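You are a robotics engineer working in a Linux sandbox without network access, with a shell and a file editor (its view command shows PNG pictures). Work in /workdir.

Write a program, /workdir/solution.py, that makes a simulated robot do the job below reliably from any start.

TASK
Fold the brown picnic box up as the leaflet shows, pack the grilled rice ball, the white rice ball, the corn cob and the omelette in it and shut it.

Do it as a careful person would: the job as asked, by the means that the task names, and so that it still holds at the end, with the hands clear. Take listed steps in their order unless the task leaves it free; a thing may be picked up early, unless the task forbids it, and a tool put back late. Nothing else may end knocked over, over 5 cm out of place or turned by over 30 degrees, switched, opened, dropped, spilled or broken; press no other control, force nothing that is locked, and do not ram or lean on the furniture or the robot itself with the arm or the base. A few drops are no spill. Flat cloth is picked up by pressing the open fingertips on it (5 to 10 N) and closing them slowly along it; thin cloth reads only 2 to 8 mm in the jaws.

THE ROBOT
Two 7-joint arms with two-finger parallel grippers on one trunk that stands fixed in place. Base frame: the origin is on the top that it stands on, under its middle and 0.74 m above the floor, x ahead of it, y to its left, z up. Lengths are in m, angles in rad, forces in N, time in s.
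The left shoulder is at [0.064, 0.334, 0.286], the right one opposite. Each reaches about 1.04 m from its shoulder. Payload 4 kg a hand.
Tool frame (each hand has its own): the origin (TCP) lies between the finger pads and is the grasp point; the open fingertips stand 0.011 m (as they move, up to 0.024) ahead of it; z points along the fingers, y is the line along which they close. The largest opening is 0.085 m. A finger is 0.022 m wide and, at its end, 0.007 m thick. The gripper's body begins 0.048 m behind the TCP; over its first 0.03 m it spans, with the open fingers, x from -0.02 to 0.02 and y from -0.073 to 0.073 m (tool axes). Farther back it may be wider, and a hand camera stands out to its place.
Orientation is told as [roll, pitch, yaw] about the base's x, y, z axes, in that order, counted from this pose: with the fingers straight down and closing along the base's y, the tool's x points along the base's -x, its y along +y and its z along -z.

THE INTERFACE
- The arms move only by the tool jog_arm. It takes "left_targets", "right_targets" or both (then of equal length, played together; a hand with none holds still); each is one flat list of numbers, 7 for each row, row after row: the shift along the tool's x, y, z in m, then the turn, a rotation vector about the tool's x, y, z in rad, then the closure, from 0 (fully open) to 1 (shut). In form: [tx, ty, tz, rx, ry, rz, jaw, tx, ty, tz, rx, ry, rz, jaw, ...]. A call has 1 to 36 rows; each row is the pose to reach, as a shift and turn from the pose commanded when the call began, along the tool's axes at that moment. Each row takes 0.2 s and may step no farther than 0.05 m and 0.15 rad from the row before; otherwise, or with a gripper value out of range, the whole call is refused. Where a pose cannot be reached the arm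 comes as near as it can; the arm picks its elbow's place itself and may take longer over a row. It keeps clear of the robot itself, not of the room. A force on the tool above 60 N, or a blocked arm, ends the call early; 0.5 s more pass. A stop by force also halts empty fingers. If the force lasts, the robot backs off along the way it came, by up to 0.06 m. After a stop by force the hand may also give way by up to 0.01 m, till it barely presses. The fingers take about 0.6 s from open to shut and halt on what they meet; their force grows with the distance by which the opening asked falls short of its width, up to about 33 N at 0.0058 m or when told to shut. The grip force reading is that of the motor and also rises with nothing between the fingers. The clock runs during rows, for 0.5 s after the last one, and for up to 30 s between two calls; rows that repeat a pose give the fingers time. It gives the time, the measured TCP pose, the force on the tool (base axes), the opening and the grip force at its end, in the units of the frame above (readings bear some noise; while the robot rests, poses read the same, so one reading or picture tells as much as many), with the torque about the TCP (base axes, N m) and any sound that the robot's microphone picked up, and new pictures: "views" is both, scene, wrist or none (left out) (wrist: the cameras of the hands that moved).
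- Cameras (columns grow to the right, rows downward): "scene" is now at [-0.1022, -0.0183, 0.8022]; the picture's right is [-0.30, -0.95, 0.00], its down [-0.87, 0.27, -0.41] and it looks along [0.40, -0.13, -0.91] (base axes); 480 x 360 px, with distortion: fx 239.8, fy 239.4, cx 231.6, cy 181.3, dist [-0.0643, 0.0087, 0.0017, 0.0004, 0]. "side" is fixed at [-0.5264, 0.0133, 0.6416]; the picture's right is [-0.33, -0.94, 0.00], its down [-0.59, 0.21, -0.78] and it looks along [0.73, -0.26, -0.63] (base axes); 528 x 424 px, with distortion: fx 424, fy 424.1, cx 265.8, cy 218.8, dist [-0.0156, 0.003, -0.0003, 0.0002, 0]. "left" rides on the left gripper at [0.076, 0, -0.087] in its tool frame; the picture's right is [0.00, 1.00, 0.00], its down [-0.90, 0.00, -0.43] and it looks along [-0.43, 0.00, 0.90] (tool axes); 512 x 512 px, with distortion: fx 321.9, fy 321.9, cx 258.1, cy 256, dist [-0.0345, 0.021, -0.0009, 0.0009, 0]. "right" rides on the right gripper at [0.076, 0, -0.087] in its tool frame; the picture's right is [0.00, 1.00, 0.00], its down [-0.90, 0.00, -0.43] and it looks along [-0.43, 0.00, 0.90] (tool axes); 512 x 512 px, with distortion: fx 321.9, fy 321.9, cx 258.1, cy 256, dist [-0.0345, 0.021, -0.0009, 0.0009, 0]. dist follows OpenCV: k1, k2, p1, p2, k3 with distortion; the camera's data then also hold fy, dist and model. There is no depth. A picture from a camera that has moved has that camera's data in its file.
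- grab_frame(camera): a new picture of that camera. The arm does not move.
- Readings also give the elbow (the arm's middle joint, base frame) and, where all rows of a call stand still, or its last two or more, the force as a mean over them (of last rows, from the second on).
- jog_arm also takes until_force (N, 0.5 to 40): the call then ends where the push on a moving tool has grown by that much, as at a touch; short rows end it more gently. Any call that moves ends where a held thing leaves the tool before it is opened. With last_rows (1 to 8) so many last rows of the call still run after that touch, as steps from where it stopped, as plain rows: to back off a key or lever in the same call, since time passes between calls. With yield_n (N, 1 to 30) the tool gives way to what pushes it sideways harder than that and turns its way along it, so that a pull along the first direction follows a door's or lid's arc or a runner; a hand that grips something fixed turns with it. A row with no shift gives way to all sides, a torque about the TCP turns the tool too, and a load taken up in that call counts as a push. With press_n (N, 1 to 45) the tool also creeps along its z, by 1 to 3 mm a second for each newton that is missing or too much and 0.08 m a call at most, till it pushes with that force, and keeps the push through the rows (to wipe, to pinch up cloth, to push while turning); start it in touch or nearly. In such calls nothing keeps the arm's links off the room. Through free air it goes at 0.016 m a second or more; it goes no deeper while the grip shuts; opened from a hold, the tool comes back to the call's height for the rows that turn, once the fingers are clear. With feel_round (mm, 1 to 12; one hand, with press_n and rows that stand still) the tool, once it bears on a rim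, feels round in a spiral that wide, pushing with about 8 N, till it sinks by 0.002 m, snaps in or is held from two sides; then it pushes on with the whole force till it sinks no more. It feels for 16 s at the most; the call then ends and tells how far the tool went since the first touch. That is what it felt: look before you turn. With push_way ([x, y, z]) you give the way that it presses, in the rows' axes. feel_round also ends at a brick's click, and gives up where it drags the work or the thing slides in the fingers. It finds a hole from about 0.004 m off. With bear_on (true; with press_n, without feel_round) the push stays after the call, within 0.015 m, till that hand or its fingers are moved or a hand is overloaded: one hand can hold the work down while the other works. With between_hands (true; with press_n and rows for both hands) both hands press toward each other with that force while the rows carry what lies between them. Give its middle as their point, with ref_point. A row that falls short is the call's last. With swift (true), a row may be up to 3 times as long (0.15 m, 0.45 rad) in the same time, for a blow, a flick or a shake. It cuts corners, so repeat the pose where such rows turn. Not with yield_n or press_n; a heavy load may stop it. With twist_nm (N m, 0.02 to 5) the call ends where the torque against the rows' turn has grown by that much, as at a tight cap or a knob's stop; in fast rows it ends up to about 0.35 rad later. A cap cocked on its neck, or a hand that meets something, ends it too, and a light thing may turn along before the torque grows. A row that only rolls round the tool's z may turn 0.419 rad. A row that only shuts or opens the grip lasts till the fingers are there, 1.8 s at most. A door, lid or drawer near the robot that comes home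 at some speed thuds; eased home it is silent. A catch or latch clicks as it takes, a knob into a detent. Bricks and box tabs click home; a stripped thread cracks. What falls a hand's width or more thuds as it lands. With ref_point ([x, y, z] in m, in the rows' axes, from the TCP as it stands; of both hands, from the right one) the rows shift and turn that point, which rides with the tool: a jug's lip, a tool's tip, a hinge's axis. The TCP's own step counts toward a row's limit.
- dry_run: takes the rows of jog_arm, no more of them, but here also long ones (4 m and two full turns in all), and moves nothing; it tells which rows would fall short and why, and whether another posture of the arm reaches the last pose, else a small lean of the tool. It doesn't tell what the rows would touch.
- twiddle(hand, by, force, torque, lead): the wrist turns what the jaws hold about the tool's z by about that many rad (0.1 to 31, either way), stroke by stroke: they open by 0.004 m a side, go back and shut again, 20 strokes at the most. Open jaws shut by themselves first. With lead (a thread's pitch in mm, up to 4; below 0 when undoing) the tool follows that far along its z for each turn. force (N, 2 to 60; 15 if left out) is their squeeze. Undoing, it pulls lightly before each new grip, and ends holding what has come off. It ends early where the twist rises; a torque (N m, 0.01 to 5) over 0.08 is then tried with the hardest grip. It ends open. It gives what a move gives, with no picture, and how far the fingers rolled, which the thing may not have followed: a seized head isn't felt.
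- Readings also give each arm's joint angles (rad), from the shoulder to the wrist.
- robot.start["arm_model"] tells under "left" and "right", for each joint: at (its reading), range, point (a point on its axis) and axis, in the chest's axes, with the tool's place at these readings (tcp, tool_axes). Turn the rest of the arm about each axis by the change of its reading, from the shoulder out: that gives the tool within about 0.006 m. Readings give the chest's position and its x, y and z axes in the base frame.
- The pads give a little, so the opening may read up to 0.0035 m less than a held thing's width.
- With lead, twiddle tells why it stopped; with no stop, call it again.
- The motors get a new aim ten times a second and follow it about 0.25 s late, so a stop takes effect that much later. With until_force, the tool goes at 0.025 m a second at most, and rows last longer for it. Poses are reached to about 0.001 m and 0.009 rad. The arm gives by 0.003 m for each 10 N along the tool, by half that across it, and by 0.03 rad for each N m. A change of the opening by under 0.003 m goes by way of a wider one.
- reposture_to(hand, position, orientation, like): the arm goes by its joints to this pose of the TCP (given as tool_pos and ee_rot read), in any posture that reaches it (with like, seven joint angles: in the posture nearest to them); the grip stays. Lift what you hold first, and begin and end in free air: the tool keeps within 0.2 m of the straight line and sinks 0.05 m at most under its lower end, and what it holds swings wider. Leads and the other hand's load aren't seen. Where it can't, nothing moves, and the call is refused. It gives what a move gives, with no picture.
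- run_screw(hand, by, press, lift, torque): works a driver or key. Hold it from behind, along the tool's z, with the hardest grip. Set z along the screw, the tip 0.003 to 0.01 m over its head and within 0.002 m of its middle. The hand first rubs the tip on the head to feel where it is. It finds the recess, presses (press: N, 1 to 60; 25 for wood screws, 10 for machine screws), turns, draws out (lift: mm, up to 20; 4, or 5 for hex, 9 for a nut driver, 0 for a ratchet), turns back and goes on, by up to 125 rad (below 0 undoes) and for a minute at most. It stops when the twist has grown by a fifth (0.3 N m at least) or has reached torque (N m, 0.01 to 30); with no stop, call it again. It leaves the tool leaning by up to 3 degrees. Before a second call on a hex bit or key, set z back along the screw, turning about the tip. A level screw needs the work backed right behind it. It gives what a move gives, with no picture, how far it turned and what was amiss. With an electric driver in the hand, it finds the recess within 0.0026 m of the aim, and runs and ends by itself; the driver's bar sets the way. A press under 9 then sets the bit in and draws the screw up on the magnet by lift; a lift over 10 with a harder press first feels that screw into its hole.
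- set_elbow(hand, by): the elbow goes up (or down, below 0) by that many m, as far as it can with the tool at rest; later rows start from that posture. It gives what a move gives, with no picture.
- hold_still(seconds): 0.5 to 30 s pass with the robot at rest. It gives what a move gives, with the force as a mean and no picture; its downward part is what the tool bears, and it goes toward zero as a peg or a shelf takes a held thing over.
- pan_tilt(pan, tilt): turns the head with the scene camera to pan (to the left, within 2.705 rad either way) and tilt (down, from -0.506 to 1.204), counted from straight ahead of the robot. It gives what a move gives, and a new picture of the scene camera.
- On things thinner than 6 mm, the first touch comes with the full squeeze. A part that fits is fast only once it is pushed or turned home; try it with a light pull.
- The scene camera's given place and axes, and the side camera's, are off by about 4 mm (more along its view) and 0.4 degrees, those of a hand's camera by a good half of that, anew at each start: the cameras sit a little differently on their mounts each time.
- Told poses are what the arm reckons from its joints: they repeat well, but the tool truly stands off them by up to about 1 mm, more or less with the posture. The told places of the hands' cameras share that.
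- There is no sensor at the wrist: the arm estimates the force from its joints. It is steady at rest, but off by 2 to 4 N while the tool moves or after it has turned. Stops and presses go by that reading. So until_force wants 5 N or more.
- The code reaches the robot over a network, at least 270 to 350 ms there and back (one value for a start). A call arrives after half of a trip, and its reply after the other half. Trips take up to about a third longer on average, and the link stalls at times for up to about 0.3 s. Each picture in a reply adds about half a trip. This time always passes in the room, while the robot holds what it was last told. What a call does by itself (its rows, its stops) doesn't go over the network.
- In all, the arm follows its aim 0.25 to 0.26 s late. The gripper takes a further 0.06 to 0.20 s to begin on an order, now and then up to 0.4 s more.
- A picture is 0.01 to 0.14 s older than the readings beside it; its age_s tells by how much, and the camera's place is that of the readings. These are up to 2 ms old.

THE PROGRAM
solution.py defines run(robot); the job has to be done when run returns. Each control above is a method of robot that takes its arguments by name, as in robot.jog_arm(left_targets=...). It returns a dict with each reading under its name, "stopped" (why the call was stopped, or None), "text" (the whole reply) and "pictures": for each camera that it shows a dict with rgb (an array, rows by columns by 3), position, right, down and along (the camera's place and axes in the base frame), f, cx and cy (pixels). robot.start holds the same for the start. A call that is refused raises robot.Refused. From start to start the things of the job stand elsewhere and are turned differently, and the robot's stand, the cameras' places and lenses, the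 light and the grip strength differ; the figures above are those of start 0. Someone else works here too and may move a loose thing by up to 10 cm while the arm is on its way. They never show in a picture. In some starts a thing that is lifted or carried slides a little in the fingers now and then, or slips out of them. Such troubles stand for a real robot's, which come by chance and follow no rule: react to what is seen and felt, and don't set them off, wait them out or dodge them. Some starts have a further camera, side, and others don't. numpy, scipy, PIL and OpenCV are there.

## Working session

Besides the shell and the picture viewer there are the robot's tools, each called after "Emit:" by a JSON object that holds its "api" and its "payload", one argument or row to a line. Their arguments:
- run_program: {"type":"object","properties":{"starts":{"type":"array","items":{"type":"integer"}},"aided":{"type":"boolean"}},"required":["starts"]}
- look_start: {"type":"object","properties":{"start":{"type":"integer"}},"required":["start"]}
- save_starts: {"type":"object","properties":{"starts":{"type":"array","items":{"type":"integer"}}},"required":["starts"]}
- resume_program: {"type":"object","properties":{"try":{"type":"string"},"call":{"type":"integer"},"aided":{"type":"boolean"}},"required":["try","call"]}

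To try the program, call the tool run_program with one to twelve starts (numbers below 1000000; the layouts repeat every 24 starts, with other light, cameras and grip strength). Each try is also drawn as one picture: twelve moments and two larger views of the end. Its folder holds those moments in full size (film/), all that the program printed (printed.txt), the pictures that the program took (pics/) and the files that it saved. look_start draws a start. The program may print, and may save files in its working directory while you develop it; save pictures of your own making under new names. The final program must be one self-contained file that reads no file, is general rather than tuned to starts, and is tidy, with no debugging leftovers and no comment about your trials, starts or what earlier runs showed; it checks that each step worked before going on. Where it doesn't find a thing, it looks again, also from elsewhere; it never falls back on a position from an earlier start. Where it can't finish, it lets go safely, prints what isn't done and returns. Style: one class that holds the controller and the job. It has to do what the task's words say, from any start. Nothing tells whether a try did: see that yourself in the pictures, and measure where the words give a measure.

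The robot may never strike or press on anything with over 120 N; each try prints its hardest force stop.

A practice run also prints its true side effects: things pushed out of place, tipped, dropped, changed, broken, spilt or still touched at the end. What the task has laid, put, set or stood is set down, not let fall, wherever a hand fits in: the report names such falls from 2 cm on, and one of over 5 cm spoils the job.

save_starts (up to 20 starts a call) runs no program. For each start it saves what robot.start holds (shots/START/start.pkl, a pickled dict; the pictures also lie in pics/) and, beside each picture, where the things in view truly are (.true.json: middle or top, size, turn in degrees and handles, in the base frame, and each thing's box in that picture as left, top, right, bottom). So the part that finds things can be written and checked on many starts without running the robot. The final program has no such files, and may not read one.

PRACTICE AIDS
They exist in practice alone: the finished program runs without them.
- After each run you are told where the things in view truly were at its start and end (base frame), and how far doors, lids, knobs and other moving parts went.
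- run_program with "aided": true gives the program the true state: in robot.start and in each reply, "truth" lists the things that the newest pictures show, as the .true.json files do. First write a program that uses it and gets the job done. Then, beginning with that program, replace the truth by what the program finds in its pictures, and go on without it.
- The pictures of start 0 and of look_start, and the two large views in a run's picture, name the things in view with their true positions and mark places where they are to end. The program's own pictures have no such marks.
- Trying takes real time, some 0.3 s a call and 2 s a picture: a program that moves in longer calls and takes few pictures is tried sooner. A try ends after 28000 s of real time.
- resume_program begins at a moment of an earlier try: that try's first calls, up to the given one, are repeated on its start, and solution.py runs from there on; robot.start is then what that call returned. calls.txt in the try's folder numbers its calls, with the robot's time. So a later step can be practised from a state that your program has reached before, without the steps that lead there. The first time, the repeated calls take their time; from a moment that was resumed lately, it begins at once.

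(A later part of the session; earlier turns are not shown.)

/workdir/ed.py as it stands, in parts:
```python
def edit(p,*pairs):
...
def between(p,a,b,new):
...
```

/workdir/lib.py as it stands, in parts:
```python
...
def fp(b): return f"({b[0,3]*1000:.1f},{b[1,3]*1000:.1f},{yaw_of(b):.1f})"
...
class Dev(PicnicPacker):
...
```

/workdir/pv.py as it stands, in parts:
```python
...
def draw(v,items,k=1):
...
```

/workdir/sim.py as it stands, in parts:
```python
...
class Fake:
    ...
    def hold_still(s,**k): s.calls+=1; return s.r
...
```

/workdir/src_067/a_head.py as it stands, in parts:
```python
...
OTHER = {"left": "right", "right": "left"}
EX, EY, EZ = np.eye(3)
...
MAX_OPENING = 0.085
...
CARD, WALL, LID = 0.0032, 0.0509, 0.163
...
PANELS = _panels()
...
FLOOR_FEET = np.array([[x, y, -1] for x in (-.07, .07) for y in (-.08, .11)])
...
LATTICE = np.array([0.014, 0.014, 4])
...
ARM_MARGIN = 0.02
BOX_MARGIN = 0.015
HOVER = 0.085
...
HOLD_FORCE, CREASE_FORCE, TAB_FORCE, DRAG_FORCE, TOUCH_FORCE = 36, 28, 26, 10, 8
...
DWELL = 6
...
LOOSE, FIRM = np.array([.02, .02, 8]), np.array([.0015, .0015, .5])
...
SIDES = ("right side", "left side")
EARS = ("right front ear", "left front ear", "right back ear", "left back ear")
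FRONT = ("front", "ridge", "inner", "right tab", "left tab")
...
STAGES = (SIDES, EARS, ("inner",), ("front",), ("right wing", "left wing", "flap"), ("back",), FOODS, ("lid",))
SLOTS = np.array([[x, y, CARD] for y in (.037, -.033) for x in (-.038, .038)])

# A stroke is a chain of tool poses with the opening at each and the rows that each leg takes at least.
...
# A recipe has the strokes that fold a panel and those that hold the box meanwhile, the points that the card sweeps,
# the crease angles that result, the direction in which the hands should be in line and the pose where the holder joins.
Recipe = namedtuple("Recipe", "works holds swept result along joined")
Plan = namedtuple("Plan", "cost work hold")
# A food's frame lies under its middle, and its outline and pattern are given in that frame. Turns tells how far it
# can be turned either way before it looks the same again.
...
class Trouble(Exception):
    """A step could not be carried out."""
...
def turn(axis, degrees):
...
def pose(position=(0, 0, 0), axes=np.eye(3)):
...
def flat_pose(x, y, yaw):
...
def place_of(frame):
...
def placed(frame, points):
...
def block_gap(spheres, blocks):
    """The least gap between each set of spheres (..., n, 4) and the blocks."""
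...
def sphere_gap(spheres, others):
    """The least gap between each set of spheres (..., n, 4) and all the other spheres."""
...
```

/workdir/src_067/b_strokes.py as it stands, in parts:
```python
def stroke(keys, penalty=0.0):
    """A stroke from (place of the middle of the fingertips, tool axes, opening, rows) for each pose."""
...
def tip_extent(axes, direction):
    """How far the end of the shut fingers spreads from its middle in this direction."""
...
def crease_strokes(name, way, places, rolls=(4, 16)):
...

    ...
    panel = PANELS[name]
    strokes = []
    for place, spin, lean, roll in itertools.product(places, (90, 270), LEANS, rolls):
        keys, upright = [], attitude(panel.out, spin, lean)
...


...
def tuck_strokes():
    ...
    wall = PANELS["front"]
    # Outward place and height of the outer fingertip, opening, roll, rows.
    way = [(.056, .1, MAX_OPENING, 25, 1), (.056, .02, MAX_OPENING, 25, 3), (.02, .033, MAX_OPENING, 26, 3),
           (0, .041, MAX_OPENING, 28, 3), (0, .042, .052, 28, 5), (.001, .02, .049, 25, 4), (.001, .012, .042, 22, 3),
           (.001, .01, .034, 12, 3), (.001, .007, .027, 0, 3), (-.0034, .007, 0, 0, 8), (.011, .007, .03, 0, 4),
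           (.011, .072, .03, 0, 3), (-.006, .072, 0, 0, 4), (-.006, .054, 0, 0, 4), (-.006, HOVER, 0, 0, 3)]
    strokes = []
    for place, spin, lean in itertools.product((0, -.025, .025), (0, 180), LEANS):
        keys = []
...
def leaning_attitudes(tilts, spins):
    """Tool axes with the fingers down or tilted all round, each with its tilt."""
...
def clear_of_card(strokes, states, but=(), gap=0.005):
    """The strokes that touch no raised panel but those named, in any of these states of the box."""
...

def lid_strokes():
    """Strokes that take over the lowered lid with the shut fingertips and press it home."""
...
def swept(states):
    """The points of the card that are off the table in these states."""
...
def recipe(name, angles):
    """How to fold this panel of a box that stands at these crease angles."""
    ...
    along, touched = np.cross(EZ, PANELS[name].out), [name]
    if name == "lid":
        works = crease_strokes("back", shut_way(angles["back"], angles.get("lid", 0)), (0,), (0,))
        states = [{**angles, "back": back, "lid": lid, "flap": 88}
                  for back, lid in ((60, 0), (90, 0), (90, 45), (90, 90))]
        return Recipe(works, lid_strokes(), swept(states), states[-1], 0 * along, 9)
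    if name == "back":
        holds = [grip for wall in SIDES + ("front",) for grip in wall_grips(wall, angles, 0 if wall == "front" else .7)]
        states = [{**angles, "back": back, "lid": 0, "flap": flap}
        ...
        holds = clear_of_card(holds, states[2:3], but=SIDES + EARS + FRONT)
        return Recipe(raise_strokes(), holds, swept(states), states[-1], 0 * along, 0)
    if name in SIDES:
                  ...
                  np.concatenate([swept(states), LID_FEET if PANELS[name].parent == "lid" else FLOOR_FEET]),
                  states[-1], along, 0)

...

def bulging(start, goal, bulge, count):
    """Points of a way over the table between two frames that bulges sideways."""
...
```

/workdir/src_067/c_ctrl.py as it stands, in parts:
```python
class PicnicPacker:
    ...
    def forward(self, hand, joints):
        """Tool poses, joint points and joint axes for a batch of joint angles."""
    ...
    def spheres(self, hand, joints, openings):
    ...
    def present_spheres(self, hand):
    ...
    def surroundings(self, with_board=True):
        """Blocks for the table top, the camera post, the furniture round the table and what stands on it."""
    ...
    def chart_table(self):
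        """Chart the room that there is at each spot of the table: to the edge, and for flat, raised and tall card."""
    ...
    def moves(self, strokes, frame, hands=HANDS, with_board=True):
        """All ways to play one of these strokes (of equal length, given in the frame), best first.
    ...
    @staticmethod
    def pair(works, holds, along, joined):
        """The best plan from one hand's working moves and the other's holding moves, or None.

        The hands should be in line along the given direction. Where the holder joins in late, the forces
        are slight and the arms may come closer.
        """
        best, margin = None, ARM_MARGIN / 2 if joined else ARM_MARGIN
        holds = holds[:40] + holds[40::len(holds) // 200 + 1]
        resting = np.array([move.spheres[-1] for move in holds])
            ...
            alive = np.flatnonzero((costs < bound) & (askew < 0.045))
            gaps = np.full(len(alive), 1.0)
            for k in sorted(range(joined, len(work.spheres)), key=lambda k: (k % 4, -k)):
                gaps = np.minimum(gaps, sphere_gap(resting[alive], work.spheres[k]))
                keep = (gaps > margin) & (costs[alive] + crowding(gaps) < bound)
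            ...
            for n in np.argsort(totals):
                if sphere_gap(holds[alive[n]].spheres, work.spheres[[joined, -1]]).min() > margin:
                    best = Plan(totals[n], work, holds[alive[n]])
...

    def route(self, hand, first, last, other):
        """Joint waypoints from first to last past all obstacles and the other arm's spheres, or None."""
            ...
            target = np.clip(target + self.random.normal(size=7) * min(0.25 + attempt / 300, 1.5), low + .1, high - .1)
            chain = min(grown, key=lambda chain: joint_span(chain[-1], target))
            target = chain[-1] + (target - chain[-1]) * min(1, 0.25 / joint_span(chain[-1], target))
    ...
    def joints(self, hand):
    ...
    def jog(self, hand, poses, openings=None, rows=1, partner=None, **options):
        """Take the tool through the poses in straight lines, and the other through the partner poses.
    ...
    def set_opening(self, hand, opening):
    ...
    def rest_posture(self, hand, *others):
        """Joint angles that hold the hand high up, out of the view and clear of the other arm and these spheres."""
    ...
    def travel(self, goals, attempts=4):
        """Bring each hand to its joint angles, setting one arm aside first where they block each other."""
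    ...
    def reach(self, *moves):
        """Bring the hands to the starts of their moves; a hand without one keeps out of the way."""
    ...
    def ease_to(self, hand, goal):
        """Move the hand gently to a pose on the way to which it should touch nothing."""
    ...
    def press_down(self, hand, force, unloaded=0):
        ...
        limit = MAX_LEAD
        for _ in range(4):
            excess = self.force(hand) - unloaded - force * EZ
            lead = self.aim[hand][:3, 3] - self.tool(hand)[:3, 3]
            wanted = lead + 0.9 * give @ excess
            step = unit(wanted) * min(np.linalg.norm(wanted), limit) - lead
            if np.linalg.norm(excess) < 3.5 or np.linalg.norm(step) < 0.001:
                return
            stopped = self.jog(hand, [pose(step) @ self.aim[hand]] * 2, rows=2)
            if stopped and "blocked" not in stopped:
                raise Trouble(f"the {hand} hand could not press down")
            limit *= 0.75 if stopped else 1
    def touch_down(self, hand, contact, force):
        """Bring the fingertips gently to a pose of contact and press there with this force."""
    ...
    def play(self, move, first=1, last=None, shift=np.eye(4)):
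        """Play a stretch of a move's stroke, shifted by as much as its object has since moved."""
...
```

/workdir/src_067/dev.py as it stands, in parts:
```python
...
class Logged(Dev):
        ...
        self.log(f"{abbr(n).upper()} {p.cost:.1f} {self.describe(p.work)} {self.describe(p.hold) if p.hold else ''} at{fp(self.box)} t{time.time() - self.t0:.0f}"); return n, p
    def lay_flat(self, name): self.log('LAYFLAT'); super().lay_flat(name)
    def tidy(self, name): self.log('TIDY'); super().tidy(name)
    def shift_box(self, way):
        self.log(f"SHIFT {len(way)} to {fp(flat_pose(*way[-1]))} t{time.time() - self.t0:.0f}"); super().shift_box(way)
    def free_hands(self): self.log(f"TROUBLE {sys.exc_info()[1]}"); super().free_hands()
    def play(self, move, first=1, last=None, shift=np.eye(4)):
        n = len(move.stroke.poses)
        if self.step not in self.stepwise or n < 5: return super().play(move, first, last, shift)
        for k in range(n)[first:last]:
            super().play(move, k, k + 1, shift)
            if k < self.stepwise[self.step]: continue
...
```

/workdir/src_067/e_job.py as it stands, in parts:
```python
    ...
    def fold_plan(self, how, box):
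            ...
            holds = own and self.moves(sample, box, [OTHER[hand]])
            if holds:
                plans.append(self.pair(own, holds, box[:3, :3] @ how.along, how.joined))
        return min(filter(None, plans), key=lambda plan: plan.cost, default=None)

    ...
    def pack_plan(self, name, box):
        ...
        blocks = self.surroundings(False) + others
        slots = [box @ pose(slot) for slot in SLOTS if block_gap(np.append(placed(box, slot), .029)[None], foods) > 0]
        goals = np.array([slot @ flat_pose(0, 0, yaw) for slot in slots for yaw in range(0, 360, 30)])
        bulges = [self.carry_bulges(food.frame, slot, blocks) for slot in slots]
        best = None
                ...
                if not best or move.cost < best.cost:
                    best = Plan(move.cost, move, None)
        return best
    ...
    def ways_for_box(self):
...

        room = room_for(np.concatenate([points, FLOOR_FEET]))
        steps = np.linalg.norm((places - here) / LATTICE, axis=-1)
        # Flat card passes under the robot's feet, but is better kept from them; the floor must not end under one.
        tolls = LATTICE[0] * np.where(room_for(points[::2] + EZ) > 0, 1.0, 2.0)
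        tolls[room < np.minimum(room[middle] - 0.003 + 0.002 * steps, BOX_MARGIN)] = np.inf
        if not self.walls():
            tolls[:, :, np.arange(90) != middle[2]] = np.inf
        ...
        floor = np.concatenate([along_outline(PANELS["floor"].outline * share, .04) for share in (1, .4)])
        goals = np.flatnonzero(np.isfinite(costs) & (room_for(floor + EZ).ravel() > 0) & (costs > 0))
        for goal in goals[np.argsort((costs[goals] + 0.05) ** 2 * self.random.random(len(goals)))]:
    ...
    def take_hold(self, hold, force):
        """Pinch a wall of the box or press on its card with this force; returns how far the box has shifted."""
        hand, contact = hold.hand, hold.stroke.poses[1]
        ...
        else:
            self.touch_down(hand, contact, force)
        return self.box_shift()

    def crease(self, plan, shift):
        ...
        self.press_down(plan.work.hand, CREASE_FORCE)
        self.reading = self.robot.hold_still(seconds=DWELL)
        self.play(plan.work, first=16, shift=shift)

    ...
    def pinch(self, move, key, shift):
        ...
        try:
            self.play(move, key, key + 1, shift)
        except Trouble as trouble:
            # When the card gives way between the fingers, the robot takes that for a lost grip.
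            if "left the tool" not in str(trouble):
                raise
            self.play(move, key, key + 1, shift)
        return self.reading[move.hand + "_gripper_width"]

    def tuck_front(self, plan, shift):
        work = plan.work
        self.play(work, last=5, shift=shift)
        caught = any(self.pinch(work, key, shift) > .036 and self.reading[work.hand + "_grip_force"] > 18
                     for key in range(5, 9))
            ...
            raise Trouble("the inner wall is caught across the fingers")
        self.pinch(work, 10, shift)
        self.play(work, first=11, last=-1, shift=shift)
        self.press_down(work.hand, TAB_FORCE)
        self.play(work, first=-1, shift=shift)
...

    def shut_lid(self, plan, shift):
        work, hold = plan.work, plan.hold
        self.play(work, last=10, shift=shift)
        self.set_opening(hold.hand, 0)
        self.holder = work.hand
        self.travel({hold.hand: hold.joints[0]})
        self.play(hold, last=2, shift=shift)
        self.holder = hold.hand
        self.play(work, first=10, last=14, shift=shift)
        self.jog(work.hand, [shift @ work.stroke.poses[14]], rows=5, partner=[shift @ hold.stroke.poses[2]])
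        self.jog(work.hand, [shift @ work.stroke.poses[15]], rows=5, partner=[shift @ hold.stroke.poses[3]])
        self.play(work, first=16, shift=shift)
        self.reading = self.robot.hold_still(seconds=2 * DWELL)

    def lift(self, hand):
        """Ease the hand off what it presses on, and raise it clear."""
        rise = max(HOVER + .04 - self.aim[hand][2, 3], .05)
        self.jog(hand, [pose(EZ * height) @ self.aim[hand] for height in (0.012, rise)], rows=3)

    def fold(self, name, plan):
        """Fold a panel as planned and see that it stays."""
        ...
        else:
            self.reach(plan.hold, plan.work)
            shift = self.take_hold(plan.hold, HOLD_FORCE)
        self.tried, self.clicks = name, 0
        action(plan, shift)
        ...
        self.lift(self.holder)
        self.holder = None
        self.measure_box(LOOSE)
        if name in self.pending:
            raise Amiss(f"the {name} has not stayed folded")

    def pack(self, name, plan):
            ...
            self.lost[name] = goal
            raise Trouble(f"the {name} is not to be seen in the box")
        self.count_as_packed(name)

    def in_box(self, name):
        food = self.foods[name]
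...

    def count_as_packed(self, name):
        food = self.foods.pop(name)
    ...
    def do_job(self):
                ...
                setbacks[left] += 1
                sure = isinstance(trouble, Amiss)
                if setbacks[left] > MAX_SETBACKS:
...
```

```bash
cd /workdir; grep -B3 -A14 -m1 TROUBLE runs/067_start105/log.txt | cut -c1-170; grep -B4 -A1 TROUBLE runs/067_start108/log.txt | cut -c1-200; grep -B3 -A1 TROUBLE runs/067_start106/log.txt | cut -c1-200
```

```text
#86   r10 FIRM sr m0.67 s33 d1.4 moved(-0,-0,-0.1) err(-0,-1,0.0) 
#91   r11 FIRM sr m0.71 s99 d1.2 moved(-0,0,0.2) err(-1,-0,-0.0) 
#91 LS 1.4 r(-157,35)z(-0.1,-0.2)x(-1.0,0.0) l(10,35)z(-0.5,0.3)x(0.9,0.1) at(-193.7,-375.6,131.2) t566
#92 TROUBLE there is no clear way for the arms
#96 LS 1.3 r(-157,0)z(-0.1,-0.2)x(-1.0,0.0) l(55,-0)z(0.0,0.5)x(1.0,-0.0) at(-193.7,-375.6,131.2) t597
#119   r12 FIRM slr m0.79 s240 d1.1 moved(1,-0,0.0) err(-0,-0,-0.0) 
#131   r13 loose slr m0.79 s230 d1.5 [83 m0.80 l92] [-43 m0.80 l34] [-42 m0.80 l21] moved(6,-5,-0.2) err(-0,-0,-0.1) ls=83
#131 LBE 0.2 r(-147,118)z(0.0,-0.2)x(0.0,1.0) l(35,-115)z(0.0,0.0)x(0.0,1.0) at(-193.8,-367.0,131.0) t701
#140   r14 FIRM slr m0.78 s120 d1.2 moved(0,0,-0.0) err(0,0,-0.1) 
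#146   r15 loose slr m0.73 s189 d1.5 [89 m0.75 l16] moved(4,-4,-0.3) err(0,-0,-0.1) lbe=90
#146 RBE 0.2 r(147,118)z(0.0,0.0)x(-0.0,1.0) l(10,-170)z(-0.3,-0.2)x(0.7,0.7) at(-193.5,-361.4,130.7) t760
#157   r16 FIRM slr m0.77 s109 d1.2 moved(-0,0,0.1) err(0,-0,-0.2) 
#163   r17 loose slr m0.73 s138 d1.5 [89 m0.73 l19] moved(2,-5,0.2) err(0,-1,-0.2) rbe=90
#163 RFE 0.7 l(147,-118)z(0.0,0.0)x(-0.0,1.0) r(10,190)z(0.0,0.0)x(0.0,1.0) at(-191.4,-357.2,131.0) t811
#173   r18 FIRM slr m0.80 s106 d1.2 moved(-0,0,0.0) err(0,-1,-0.2) 
#179   r19 loose slr m0.76 s121 d1.6 [100 m0.80 l12] moved(-1,0,0.0) err(-0,1,-0.0) rfe=101
#179 SHIFT 6 to (-317.2,-484.1,107.0) t885
#191   r20 FIRM sr m0.73 s54 d1.2 moved(0,-0,-0.1) err(-0,0,0.2) rfe=89
#16   r1 omele ok m0.87 sh1.00 z12 h22 err(-2,2,0.9) tilt 0
#16   table(243.8,-85.0,45.9) leaflet(312.6,11.0,-48.2) board(383.7,-454.4,-35.9) errs (-5,2,-1.2) (-1,3,0.1)
#16 LS 1.2 r(-157,-35)z(-0.1,0.5)x(-1.0,0.0) l(55,-35)z(-0.3,-0.0)x(0.0,1.0) at(232.4,-202.4,54.2) t235
#30   r2 FIRM slr m0.79 s181 d1.2 moved(-1,-0,0.0) err(2,2,0.2) 
#31 TROUBLE the right hand was stopped (stopped in row 14 (left hand): the force on the tool passed its limit at 60 N (the readings are from after the stop); the commanded pose is now the measured one
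#37 SURVEY
--
#460   r52 cc ok m0.87 sh0.98 z3 h27 err(0,-1,-0.0) tilt 0 in(-37.7,-34.2,-150.0)
#460 OMELE 0.6 r(-267,-155)z(0.2,0.2)x(-0.7,-0.7)  at(232.2,-138.5,105.1) t1872
#464   r53 omele ok m0.89 sh1.00 z12 h22 err(-1,0,-0.2) tilt 0
#466   r54 omele NO m0.86 sh0.72 z12 h22 err(-1,-0,-0.0) tilt 0
#466 TROUBLE the omelette is not to be seen where it was
#470 SURVEY
#254   r23 loose slr m0.65 s165 d1.8 [55,143 m0.70 l38] moved(0,1,-0.2) err(-0,-2,-0.2) front=50 inner=34 ridge=57
#254 FRONT 0.2 r(-0,-99)z(-0.0,0.4)x(1.0,0.0) l(40,160)z(0.0,-0.3)x(-0.7,0.7) at(216.7,358.2,4.6) t1204
#266   r24 FIRM slr m0.64 s129 d1.3 moved(0,0,0.0) err(-0,-2,-0.2) inner=34 ridge=57
#270 TROUBLE the right hand was stopped (stopped in row 3 (right hand): the held thing left the tool; the commanded pose is now the measured one) 269:STOP  the held thing left the tool; the comma 270:
#276 SURVEY
```

```bash
cd /workdir; export OMP_NUM_THREADS=1 OPENBLAS_NUM_THREADS=1; grep -B1 TROUBLE runs/067_start105/log.txt | cut -c1-120 | grep -v "^--"; python3 tb.py 067_start108 24-32 | cut -c1-140;  python3 ta.py 067_start108 left 27-27 31-31 | cut -c1-160; python3 tb.py 067_start106 267-270 | cut -c1-140; cat > t34.py <<'EOF'
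from ta import *; import plot,time
X=Tr('067_start96'); d=X.at(356); d.chart_table()
L={k:place_of(getattr(d,k)) for k in ('table','leaflet','board','box')}
W=list(itertools.islice(d.ways_for_box(),3000)); print(len(W))
P=np.array([w[-1] for c,w in W]); print(P.min(0),P.max(0))
how=recipe('right wing',d.angles); ok=[]
for c,w in W[:500]:
    p=d.fold_plan(how,flat_pose(*w[-1]))
    if p: ok.append((c,w)); print(round(c,2),w[-1],round(p.cost,1),d.can_shift(w))
    if len(ok)>8: break
L['box']=(9,9,0)
cv2.imwrite('v/a.png',plot.draw(L,[(d.box,d.angles,(0,0,255))]+[(flat_pose(*w[-1]),d.angles,(200,200,0)) for c,w in ok[:1]],S=600))
EOF
time python3 t34.py
```

```text
#91 LS 1.4 r(-157,35)z(-0.1,-0.2)x(-1.0,0.0) l(10,35)z(-0.5,0.3)x(0.9,0.1) at(-193.7,-375.6,131.2) t566
#92 TROUBLE there is no clear way for the arms
#235 INNER 1.0 r(-0,-214)z(0.5,-0.1)x(-0.0,-1.0) l(-18,40)z(-0.5,-0.3)x(0.6,0.6) at(-257.2,-434.3,59.0) t1073
#236 TROUBLE there is no clear way for the arms
#446 BACK 0.6 r(-30,296)z(0.0,0.3)x(-1.0,-0.0) l(41,-83)z(-0.2,-0.0)x(-1.0,-0.0) at(-330.1,-322.5,72.2) t1818
#446 TROUBLE there is no clear way for the arms
#450 BACK 0.7 r(4,296)z(0.2,0.3)x(1.0,-0.1) l(41,-83)z(-0.2,-0.0)x(1.0,0.0) at(-330.1,-322.5,72.2) t1852
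#451 TROUBLE there is no clear way for the arms
#558 SHIFT 7 to (-77.3,-182.0,167.9) t2544
#559 TROUBLE there is no clear way for the arms
24 jog_ l ease_to t106  | l 56,-34,8 F -0,-0,1 | r -157,-35,87 F -5,-3,-1  
25 jog_ l touch_do t108  | l 54,-35,5 F 1,-1,1 | r -157,-35,87 F -5,-2,-1  
26 jog_ l press_do t109  | l 55,-35,3 F -2,-2,29 | r -157,-35,87 F -5,-2,-1  
27 jog_ l press_do t111  | l 55,-35,3 F -1,-1,35 | r -157,-35,87 F -4,-2,-1  
28 pan_  look t114  | l 55,-35,3 F -1,-1,35 | r -157,-35,87 F -5,-3,-1  
29 grab_frame  (-2.3,-2.6,-0.1)
30 grab_frame  (-2.3,-2.6,-0.1)
31 jog_ r play t120  | l 61,-36,4 F 1,-0,3 | r -146,-33,3 F -5,-1,-0 s are from after the stop); th 
32 jog_ r free_han t122  | l 60,-36,4 F 1,-1,4 | r -146,-33,5 F -5,-2,-2  
27 jog_ l press_dow [ 0.297 -0.172  0.026] F [ 0. -1. 35.] w0 floor:-4@0 table:-0@0 right side:14@0  
31 jog_ r play [ 0.301 -0.168  0.027] F [1. 1. 3.] w0 floor:-1@0 table:2@0 right side:11@0 stopped in row 14 (l 
267 jog_ r play t755  | l 40,161,4 F -0,-1,34 | r 1,-65,54 F 0,-1,-0 w53 g1  
268 jog_ r play t758  | l 40,161,4 F -0,-1,34 | r 0,-67,30 F 0,-2,1 w50 g3  
269 jog_ r play t759  | l 40,161,5 F -2,1,4 | r 0,-67,25 F -1,-0,1 w42 g0 e held thing left the tool; th 
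270 jog_ r play t761  | l 40,161,6 F -1,0,1 | r 1,-68,23 F 0,1,1 w46 g2 e held thing left the tool; th 
631
[-0.009 -0.24   5.917] [  0.243  -0.086 125.917]
real	0m2.084s
user	0m1.947s
sys	0m0.116s
```

View /workdir/v/a.png

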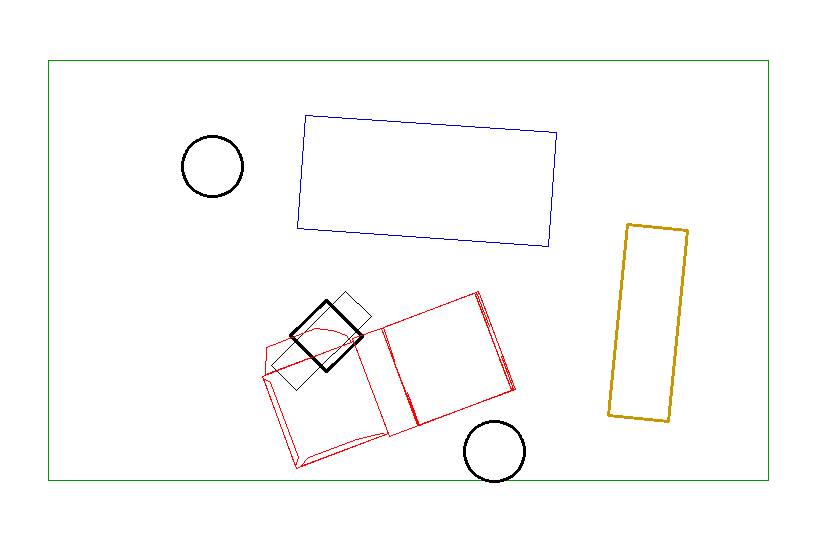

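```bash
cd /workdir; export OMP_NUM_THREADS=1 OPENBLAS_NUM_THREADS=1; cat > t35.py <<'EOF'
from ta import *; import time
X=Tr('067_start105')
for n,name in ((91,'left side'),(235,'inner'),(446,'back'),(450,'back')):
    d=X.at(n); d.chart_table(); d.spent=[]; d.holder=None; p=d.fold_plan(recipe(name,d.angles),d.box)
    print(n,name,round(p.cost,1),Dev.describe(d,p.work),Dev.describe(d,p.hold))
    for m in (p.hold,p.work): print('  ',m.hand,d.joints(m.hand).round(1),'->',m.joints[0].round(1))
    def route(hand,a,b,o):
        t=time.time(); w=PicnicPacker.route(d,hand,a,b,o); print('     ',hand,len(w) if w else None,round(time.time()-t,1),end=';'); return w
    d.route=route; d.follow=lambda *a:True; d.set_opening=lambda h,o:d.opening.update({h:o})
    try: d.reach(p.hold,p.work); print(' ok')
    except NoWay: print(' NOWAY')
EOF
python3 t35.py; python3 -c "
from ta import *
print(Tr('067_start105').at(91).arms['left']['range'].T)"
```

```text
91 left side 1.6 r(-157,35)z(-0.1,-0.2)x(-1.0,0.0) l(10,35)z(-0.4,0.6)x(0.9,0.1)
   left [-0.4 -0.3  0.   1.5  0.   1.4  1.7] -> [ 1.5  1.1 -0.9  1.5  2.1  0.7  0.5]
   right [ 0.8 -0.8 -1.7  2.2 -1.   1.1 -1.2] -> [ 1.5 -0.8 -1.8  2.1 -0.7  1.2  2.5]
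      left None 0.0;      right 2 0.0;      left 4 0.7; ok
235 inner 1.0 r(-0,-214)z(0.5,-0.1)x(-0.0,-1.0) l(-18,40)z(-0.5,-0.3)x(0.6,0.6)
   left [-0.2 -0.3 -0.   1.5 -0.   1.4 -1.8] -> [ 2.4  1.2  0.9  0.8 -0.6  0.8  2.6]
   right [-1.7  0.8  1.4  2.  -1.   1.1 -0.1] -> [-1.7  0.6  0.7  2.  -0.4  1.2  2.1]
      left 7 3.1;      right 3 0.0; ok
446 back 0.6 r(-30,296)z(-0.0,0.3)x(-1.0,-0.0) l(41,-83)z(-0.2,0.0)x(-1.0,0.0)
   left [-1.  -0.3 -0.   1.5 -0.   1.4 -2.7] -> [ 2.4  1.1  0.9  1.1 -0.9  1.1  0.3]
   right [-2.8  0.5  0.2  2.  -0.1  0.7 -0.4] -> [-2.7  1.   1.   1.4 -1.   0.9  2. ]
      left None 2.6;      right 4 0.0;      left None 2.5;      right 2 0.0;      left None 2.5;      left 2 0.0;      right 3 0.0;      left None 2.6; NOWAY
450 back 0.6 r(-30,296)z(0.0,0.3)x(-1.0,-0.0) l(41,-83)z(-0.2,-0.0)x(-1.0,-0.0)
   left [-1.  -0.3 -0.   1.5 -0.   1.4 -2.7] -> [ 2.4  1.1  0.9  1.1 -0.9  1.1  0.3]
   right [-2.7  0.4  0.2  1.9 -0.1  0.9 -0.4] -> [-2.7  1.   1.   1.4 -1.   0.9  2. ]
      left None 0.0;      right 2 0.0;      left None 2.3;      right 2 0.0;      left None 2.4;      left 2 0.0;      right 2 0.0;      left None 2.4; NOWAY
[[-3.054 -2.199 -3.054  0.035 -3.054 -2.042 -3.054]
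 [ 3.054  2.199  3.054  2.531  3.054  2.042  3.054]]
```

```bash
cd /workdir; export OMP_NUM_THREADS=1 OPENBLAS_NUM_THREADS=1; cat > t36.py <<'EOF'
from ta import *; import time, inspect, textwrap, lib
X=Tr('067_start105'); d=X.at(446); d.chart_table(); d.spent=[]; p=d.fold_plan(recipe('back',d.angles),d.box)
src=textwrap.dedent(inspect.getsource(PicnicPacker.route))
old="        chain = min(grown"
V={'base':src,
'up':src.replace(old,"        if attempt % 6 < 2:\n            target[[1, 3]] = -.2, .3 + self.random.random()\n"+old),
'up2':src.replace(old,"        if attempt % 6 < 2 and attempt>40:\n            target[[1, 3]] *= self.random.random()/2\n"+old)}
o=d.present_spheres('right'); d.opening['left']=.04
for k,s in V.items():
    g=dict(vars(lib)); exec(s,g); R=[]
    for seed in range(8):
        d.random=np.random.default_rng(seed); t=time.time(); w=g['route'](d,'left',d.joints('left'),p.hold.joints[0],o); R.append((len(w) if w else 0,round(time.time()-t,1)))
        if w: W=w
    print(k,R)
print(np.round(W,1), d.forward('left',np.array(W))[0][:,:3,3])
EOF
python3 t36.py
```

```text
base [(0, 2.5), (0, 2.5), (0, 2.5), (0, 3.1), (0, 2.3), (0, 2.6), (0, 2.5), (0, 2.5)]
up [(0, 3.0), (0, 3.3), (0, 3.0), (0, 2.7), (0, 2.8), (0, 2.9), (0, 2.8), (0, 2.8)]
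up2 [(0, 2.9), (0, 3.4), (0, 3.2), (0, 3.3), (0, 3.3), (0, 3.3), (0, 3.6), (0, 3.7)]Traceback (most recent call last):
  File "/workdir/t36.py", line 15, in <module>
    print(np.round(W,1), d.forward('left',np.array(W))[0][:,:3,3])
                   ^
NameError: name 'W' is not defined. Did you mean: 'w'?
```

```bash
cd /workdir; export OMP_NUM_THREADS=1 OPENBLAS_NUM_THREADS=1; cat > t37.py <<'EOF'
from ta import *
X=Tr('067_start105'); d=X.at(446); d.chart_table(); d.spent=[]; p=d.fold_plan(recipe('back',d.angles),d.box)
print(fp(d.table)); B=d.surroundings(); names=['table','bracket','head','pole','wall','counter','things','shelf']+['x']*20; o=d.present_spheres('right')
def g(q):
    sp=d.spheres('left',np.array([q]),.04)[0]; G=[(block_gap(sp[:,None],[b]).min(),n,block_gap(sp[:,None],[b]).argmin()) for b,n in zip(B,names)]+[(sphere_gap(sp,o),'other',0)]
    return np.round(q,1),' '.join(f'{n}:{x*1e3:.0f}@{k}' for x,n,k in sorted(G)[:2])
q=p.hold.joints[0]; u=q.copy(); u[[1,3]]=-.1,.4
for s in np.linspace(0,1,6): print(*g(q+s*(u-q)))
for a in np.linspace(2.4,-1,6): u[0]=a; print(*g(u))
EOF
python3 t37.py
```

```text
(-117.5,-106.3,135.3)
[ 2.4  1.1  0.9  1.1 -0.9  1.1  0.3] other:15@0 pole:33@23
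[ 2.4  0.8  0.9  0.9 -0.9  1.1  0.3] other:-17@0 pole:-10@23
[ 2.4  0.6  0.9  0.8 -0.9  1.1  0.3] head:-50@26 pole:-45@25
[ 2.4  0.4  0.9  0.7 -0.9  1.1  0.3] head:-56@27 pole:38@26
[ 2.4  0.1  0.9  0.5 -0.9  1.1  0.3] head:-18@14 counter:113@17
[ 2.4 -0.1  0.9  0.4 -0.9  1.1  0.3] head:108@14 counter:113@17
[ 2.4 -0.1  0.9  0.4 -0.9  1.1  0.3] head:108@14 counter:113@17
[ 1.7 -0.1  0.9  0.4 -0.9  1.1  0.3] counter:108@17 things:146@22
[ 1.  -0.1  0.9  0.4 -0.9  1.1  0.3] counter:102@17 things:128@22
[ 0.4 -0.1  0.9  0.4 -0.9  1.1  0.3] counter:98@17 wall:121@1
[-0.3 -0.1  0.9  0.4 -0.9  1.1  0.3] wall:51@1 counter:99@17
[-1.  -0.1  0.9  0.4 -0.9  1.1  0.3] counter:103@17 wall:121@0
```

```bash
cd /workdir; export OMP_NUM_THREADS=1 OPENBLAS_NUM_THREADS=1; python3 - <<'EOF'
s=open('t36.py').read()
a=s.index("V={"); b=s.index("o=d.present")
s=s[:a]+'''src=src.replace('range(1200)','range(3000)')
loc=src.replace("target = first + self.random.random() * (last - first)","target = first + self.random.random() * (last - first) if attempt % 4 < 2 else grown[self.random.integers(len(grown))][-1]").replace("min(0.25 + attempt / 300, 1.5)","(min(0.25 + attempt / 300, 1.5) if attempt % 4 < 2 else .2)")
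V={'base':src,'loc':loc,
'locup':loc.replace(old,"        if attempt % 10 < 2 and attempt>40:\\n            target[[1, 3]] *= self.random.random()/2\\n"+old)}
'''+s[b:].replace("d.present_spheres('right')","d.spheres('right',d.rest_posture('right')[None],.04)[0]").replace('range(8)','range(6)')
open('t36.py','w').write(s)
EOF
python3 t36.py
```

```text
base [(0, 7.0), (0, 7.8), (0, 7.7), (0, 6.9), (7, 7.0), (7, 2.4)]
loc [(7, 13.7), (0, 11.1), (0, 10.7), (7, 12.0), (0, 15.4), (0, 15.2)]
locup [(0, 14.7), (7, 13.3), (0, 14.4), (0, 14.9), (7, 15.4), (6, 8.8)]
[[-1.  -0.3 -0.   1.5 -0.   1.4 -2.7]
 [ 2.2 -0.1 -0.   0.5  0.1  1.1 -0.5]
 [ 2.9  0.  -0.2  0.2 -0.3  1.3  0.6]
 [ 2.8  0.7  1.1  0.2 -0.1  0.9  1.6]
 [ 2.8  0.8  1.2  0.4 -0.5  1.   1.3]
 [ 2.4  1.1  0.9  1.1 -0.9  1.1  0.3]] [[ 0.238  0.605  0.537]
 [-0.124  0.012  1.028]
 [-0.298  0.401  1.039]
 [-0.506 -0.211  0.796]
 [-0.523 -0.265  0.603]
 [-0.236 -0.303  0.11 ]]
```

```bash
cd /workdir; export OMP_NUM_THREADS=1 OPENBLAS_NUM_THREADS=1; cat > t38.py <<'EOF'
from ta import *; import time, inspect, textwrap, lib, plot
X=Tr('067_start96'); d=X.at(356); d.chart_table()
src=textwrap.dedent(inspect.getsource(PicnicPacker.ways_for_box))
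how=recipe('right wing',d.angles)
for feet,margin in ((1,.015),(.3,.015),(1,.007),(.3,.007),(1,.002)):
    g=dict(vars(lib)); g['BOX_MARGIN']=margin; g['FLOOR_FEET']=FLOOR_FEET*[feet,1,1]; exec(src,g)
    W=list(g['ways_for_box'](d)); ok=[]
    for n,(c,w) in enumerate(W[:500]):
        p=d.fold_plan(how,flat_pose(*w[-1]))
        if p: ok.append((n,round(c,2),round(p.cost,1),d.can_shift(w)))
        if len(ok)>2: break
    print(feet,margin,len(W),ok)
EOF
time python3 t38.py
```

```text
1 0.015 631 []
0.3 0.015 20081 [(4, np.float64(0.55), np.float64(1.9), True), (81, np.float64(0.58), np.float64(1.2), True), (105, np.float64(0.56), np.float64(1.2), True)]
1 0.007 17517 [(72, np.float64(1.18), np.float64(1.8), True), (94, np.float64(1.25), np.float64(1.5), True), (116, np.float64(1.23), np.float64(2.3), True)]
0.3 0.007 25840 [(67, np.float64(0.86), np.float64(1.4), True), (69, np.float64(0.89), np.float64(2.4), True), (84, np.float64(0.73), np.float64(2.2), True)]
1 0.002 19850 [(5, np.float64(1.12), np.float64(1.9), True), (12, np.float64(1.18), np.float64(1.4), True), (33, np.float64(1.16), np.float64(2.2), True)]
real	0m20.895s
user	0m20.560s
sys	0m0.253s
```

```bash
cd /workdir; export OMP_NUM_THREADS=1 OPENBLAS_NUM_THREADS=1; cat > /tmp/p.py <<'EOF'
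from ed import *
edit('src/a_head.py',
('''SLOTS = np.array([[x, y, CARD] for y in (.037, -.033) for x in (-.038, .038)])
''', '''# The corners of that part of the floor which the wings and the flap leave free, and where a food lies in each.
CORNERS = np.array([[x, y, CARD] for y in (.07, -.06) for x in (-.064, .064)])
SLOTS = CORNERS - np.sign(CORNERS) * [.027, .027, 0]
'''),
('''# the crease angles that result, the direction in which the hands should be in line and the pose where the holder joins.
Recipe = namedtuple("Recipe", "works holds swept result along joined")
Plan = namedtuple("Plan", "cost work hold")
''', '''# the crease angles that result, the direction in which the hands should be in line, and any strokes by which the
# holding hand later relieves the working one.
Recipe = namedtuple("Recipe", "works holds swept result along reliefs", defaults=[()])
Plan = namedtuple("Plan", "cost work hold relief", defaults=[None, None])
'''))
between('src/b_strokes.py', '''    # Outward place and height of the outer fingertip, opening, roll, rows.''', '''    strokes = []
    for place, spin, lean in itertools.product((0, -.025, .025)''', '''    # Outward place and height of the outer fingertip, opening, roll, rows.
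    # The inner fingertip bears well within the inner wall's edge till that wall hangs steeply.
    way = [(.056, .1, MAX_OPENING, 25, 1), (.056, .02, MAX_OPENING, 25, 3), (.02, .033, MAX_OPENING, 27, 3),
           (0, .043, MAX_OPENING, 31, 3), (0, .044, .046, 31, 5), (0, .027, .042, 24, 4), (0, .025, .034, 15, 3),
           (0, .021, .027, 8, 3), (.001, .012, .023, 0, 3), (-.0034, .007, 0, 0, 8), (.011, .007, .03, 0, 4),
           (.011, .072, .03, 0, 3), (-.006, .072, 0, 0, 4), (-.006, .054, 0, 0, 4), (-.006, HOVER, 0, 0, 3)]
''')
edit('src/b_strokes.py',
('''def lid_strokes():''', '''def stop_strokes():
    """Strokes that set the shut fingertips just before the front wall, so that the box cannot slide that way."""
    wall = PANELS["front"]
    return [stroke([(wall.hinge + wall.out * (gap + tip_extent(axes, EY)) + EZ * z, axes, 0, 3)
                    for gap, z in ((.02, HOVER), (.02, .03), (.005, .03))], (tilt / 80) ** 2)
            for axes, tilt in leaning_attitudes((0, 18, 33, 48), range(0, 360, 45)) if axes[1, 2] > -0.01]


def lid_strokes():'''),
('''        return Recipe(works, lid_strokes(), swept(states), states[-1], 0 * along, 9)''',
 '''        holds = clear_of_card(stop_strokes(), [{**angles, "back": 92, "lid": 38}], SIDES + EARS + FRONT)
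        return Recipe(works, holds, swept(states), states[-1], 0 * along, lid_strokes())'''),
('states[-1], 0 * along, 0)', 'states[-1], 0 * along)'), ('states[-1], along, 0)', 'states[-1], along)'),
('''def bulging(''', '''def cornered(food, corner, yaw):
    """The frame in which a food that is turned by this yaw just fits into a corner of the floor."""
    outward = np.sign(corner[:2])
    spread = (food.outline @ turn(EZ, yaw)[:2, :2].T * outward).max(0)
    return pose(corner - np.append(outward * spread, 0), turn(EZ, yaw))


def bulging('''))
edit('src/c_ctrl.py',
('''    def pair(works, holds, along, joined):''', '''    def pair(works, holds, along=0 * EZ, keys=slice(None), margin=ARM_MARGIN):'''),
('''        The hands should be in line along the given direction. Where the holder joins in late, the forces
        are slight and the arms may come closer.
        """
        best, margin = None, ARM_MARGIN / 2 if joined else ARM_MARGIN
''', '''        The hands should be in line along the given direction. The hold lasts for these keys of the working move.
        """
        best = None
'''),
('''            gaps = np.full(len(alive), 1.0)
            for k in sorted(range(joined, len(work.spheres)), key=lambda k: (k % 4, -k)):
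                gaps = np.minimum(gaps, sphere_gap(resting[alive], work.spheres[k]))''',
'''            gaps, meanwhile = np.full(len(alive), 1.0), work.spheres[keys]
            for k in sorted(range(len(meanwhile)), key=lambda k: (k % 4, -k)):
                gaps = np.minimum(gaps, sphere_gap(resting[alive], meanwhile[k]))'''),
('work.spheres[[joined, -1]]', 'meanwhile[[0, -1]]'),
('''    def route(self,''', '''    def relay(self, works, holds, reliefs):
        """The best plan in which the other hand first holds and later relieves the working one, or None."""
        late = reliefs and self.pair(works, reliefs, keys=slice(9, None), margin=ARM_MARGIN / 2)
        early = late and self.pair([late.work._replace(cost=late.cost - 0.3)], holds, keys=slice(7))
        return early._replace(relief=late.hold) if early else None

    def route(self,'''))
edit('src/e_job.py',
('''            if holds:
                plans.append(self.pair(own, holds, box[:3, :3] @ how.along, how.joined))
''', '''            if holds and how.reliefs:
                plans.append(self.relay(own, holds, self.moves(how.reliefs, box, [OTHER[hand]])))
            elif holds:
                plans.append(self.pair(own, holds, box[:3, :3] @ how.along))
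'''),
('''        slots = [box @ pose(slot) for slot in SLOTS if block_gap(np.append(placed(box, slot), .029)[None], foods) > 0]
        goals = np.array([slot @ flat_pose(0, 0, yaw) for slot in slots for yaw in range(0, 360, 30)])
''', '''        vacant = block_gap(np.insert(placed(box, SLOTS), 3, .026, axis=1)[:, None], foods) > 0
        slots = [box @ pose(slot) for slot in SLOTS[vacant]]
        goals = np.array([box @ cornered(food, corner, yaw) for corner in CORNERS[vacant] for yaw in range(0, 360, 30)])
'''),
('Plan(move.cost, move, None)', 'Plan(move.cost, move)'),
('''        room = room_for(np.concatenate([points, FLOOR_FEET]))
        steps = np.linalg.norm((places - here) / LATTICE, axis=-1)
''', '''        def short_of(margin, feet):
            room = room_for(np.concatenate([points, feet]))
            steps = np.linalg.norm((places - here) / LATTICE, axis=-1)
            return room < np.minimum(room[middle] - 0.003 + margin * steps / 7.5, margin)

        cramped = short_of(BOX_MARGIN, FLOOR_FEET)
'''),
('''> 0, 1.0, 2.0)
        tolls[room < np.minimum(room[middle] - 0.003 + 0.002 * steps, BOX_MARGIN)] = np.inf
''', '''> 0, 1.0, 2.0) * np.where(cramped, 10, 1)
        tolls[short_of(BOX_MARGIN / 3, FLOOR_FEET * [.35, 1, 1])] = np.inf
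'''),
('''        goals = np.flatnonzero(np.isfinite(costs) & (room_for(floor + EZ).ravel() > 0) & (costs > 0))''',
 '''        goals = np.flatnonzero(np.isfinite(costs) & (costs > 0) & ((room_for(floor + EZ) > 0) & ~cramped).ravel())'''),
('''        self.reading = self.robot.hold_still(seconds=DWELL)
        self.play(plan.work, first=16''', '''        self.reading = self.robot.hold_still(seconds=0.5 if "wing" in self.tried else DWELL)
        self.play(plan.work, first=16'''),
('''        try:
            self.play(move, key, key + 1, shift)
        except Trouble as trouble:
            # When the card gives way between the fingers, the robot takes that for a lost grip.
            if "left the tool" not in str(trouble):
                raise
            self.play(move, key, key + 1, shift)
        return self.reading[move.hand + "_gripper_width"]
''', '''        for _ in range(4):
            try:
                self.play(move, key, key + 1, shift)
                break
            except Trouble as trouble:
                # When the card gives way between the fingers, the robot takes that for a lost grip.
                if "left the tool" not in str(trouble):
                    raise
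        return self.reading[move.hand + "_gripper_width"]
'''),
('''> .036 and self.reading''', '''> .03 and self.reading'''),
('''        self.pinch(work, 10, shift)
        self.play(work, first=11, last=-1, shift=shift)
''', '''        if [self.pinch(work, key, shift) for key in (10, 11, 12, 12)][-1] > .004:
            self.set_opening(work.hand, MAX_OPENING)
            raise Trouble("the inner wall has sprung open again")
        self.play(work, first=13, last=-1, shift=shift)
'''),
('''        else:
            self.touch_down(hand, contact, force)
        return self.box_shift()''', '''        elif force:
            self.touch_down(hand, contact, force)
        else:
            self.ease_to(hand, contact)
        return self.box_shift()'''),
('''Pinch a wall of the box or press on its card with this force; returns how far the box has shifted.''',
 '''Pinch a wall, press on the card or, with no force, stand by it; returns how far the box has shifted.'''),
('''        if name == "lid":
            self.reach(plan.work)
            shift = self.box_shift()
        else:
            self.reach(plan.hold, plan.work)
            shift = self.take_hold(plan.hold, HOLD_FORCE)
''', '''        self.reach(plan.hold, plan.work)
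        shift = self.take_hold(plan.hold, 0 if name == "lid" else HOLD_FORCE)
'''),
('''        self.holder = None
        self.measure_box(LOOSE)
''', '''        self.holder = None
        if name == "lid":
            self.withdraw()
        self.measure_box(LOOSE)
'''),
('''            raise Trouble(f"the {name} is not to be seen in the box")
        self.count_as_packed(name)
''', '''            raise Trouble(f"the {name} is not to be seen in the box")
'''),
('''sure = isinstance(trouble, Amiss)''', '''sure = isinstance(trouble, Amiss) and not self.tried'''))
between('src/e_job.py', '    def shut_lid(', '    def lift(', '''    def shut_lid(self, plan, shift):
        """Push the lid over against the other hand's stop; then that hand presses it home while the flap is tucked."""
        _, work, stop, relief = plan
        self.play(stop, first=2, shift=shift)
        self.play(work, last=7, shift=shift)
        self.angles, self.holder = {**self.angles, "back": 92, "lid": 32}, work.hand
        self.jog(stop.hand, stop.stroke.poses[1::-1], rows=3)
        self.travel({stop.hand: self.rest_posture(stop.hand, work.spheres)})
        self.play(work, first=7, last=10, shift=shift)
        self.angles["lid"] = 70
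        self.travel({relief.hand: relief.joints[0]})
        self.play(relief, last=2, shift=shift)
        self.holder = relief.hand
        self.play(work, first=10, last=14, shift=shift)
        for tucking, pressing in zip(shift @ work.stroke.poses[14:16], shift @ relief.stroke.poses[2:]):
            self.jog(work.hand, [tucking], rows=5, partner=[pressing])
        self.play(work, first=16, shift=shift)
        self.reading = self.robot.hold_still(seconds=2 * DWELL)

''')
between('src/e_job.py', '    def in_box(', '    def count_as_packed(', '''    def in_box(self, name, slack=0.028):
        """Whether a food keeps within this much of the free part of the floor."""
        food = self.foods[name]
        rim = placed(np.linalg.inv(self.box) @ food.frame, np.insert(food.outline, 2, 0, axis=1))
        return np.abs(rim - np.clip(rim, CORNERS.min(0), CORNERS.max(0)))[:, :2].max() < slack

''')
between('src/e_job.py', '    def tidy(', '    def lay_flat(', '''    def tidy(self, name):
        """Move a food that lies astray in the box to a corner, if the fingers can get at it."""
        astray = np.linalg.norm(placed(self.box, SLOTS) - self.foods[name].frame[:3, 3], axis=1).min() > 0.015
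        plan = (astray or not self.in_box(name, 0.005)) and self.pack_plan(name, self.box)
        if plan:
            self.pack(name, plan)
        self.count_as_packed(name)

''')
EOF
cat ed.py; PYTHONPATH=. python3 /tmp/p.py; ./mk ea.py; python3 lint.py; cat mkres.py; sed -i 's/    def tidy(self, name): self.log(.TIDY.); super().tidy(name)/    def pack(self, name, plan): self.log("TIDY" * (sys._getframe(1).f_code.co_name == "tidy") + "  goal" + fp(np.linalg.inv(self.box) @ plan.work.stroke.poses[-3] @ np.linalg.inv(plan.work.stroke.poses[1]) @ self.foods[name].frame)); super().pack(name, plan)/' src/dev.py; grep -c '"  goal"' src/dev.py
```

```text
def edit(p,*pairs):
    p='/workdir/'+p; s=open(p).read()
    for a,b in pairs:
        assert s.count(a)==1,(p,a,s.count(a)); s=s.replace(a,b)
    open(p,'w').write(s)
def between(p,a,b,new):
    p='/workdir/'+p; s=open(p).read(); i=s.index(a); j=s.index(b,i) if b else len(s); open(p,'w').write(s[:i]+new+s[j:])
undefined set()
no attr set()
2168 lines
"""mkres.py RUN CALL body.py : build a resume solution"""
import pickle,base64,sys,os
S=pickle.load(open(f'runs/{sys.argv[1]}/states.pkl','rb'))[int(sys.argv[2])]
open('v/res.py','w').write(f"\nSAVED={base64.b64encode(pickle.dumps(S))!r}\n"+open(sys.argv[3]).read()); os.system('./mk v/res.py')
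1
```

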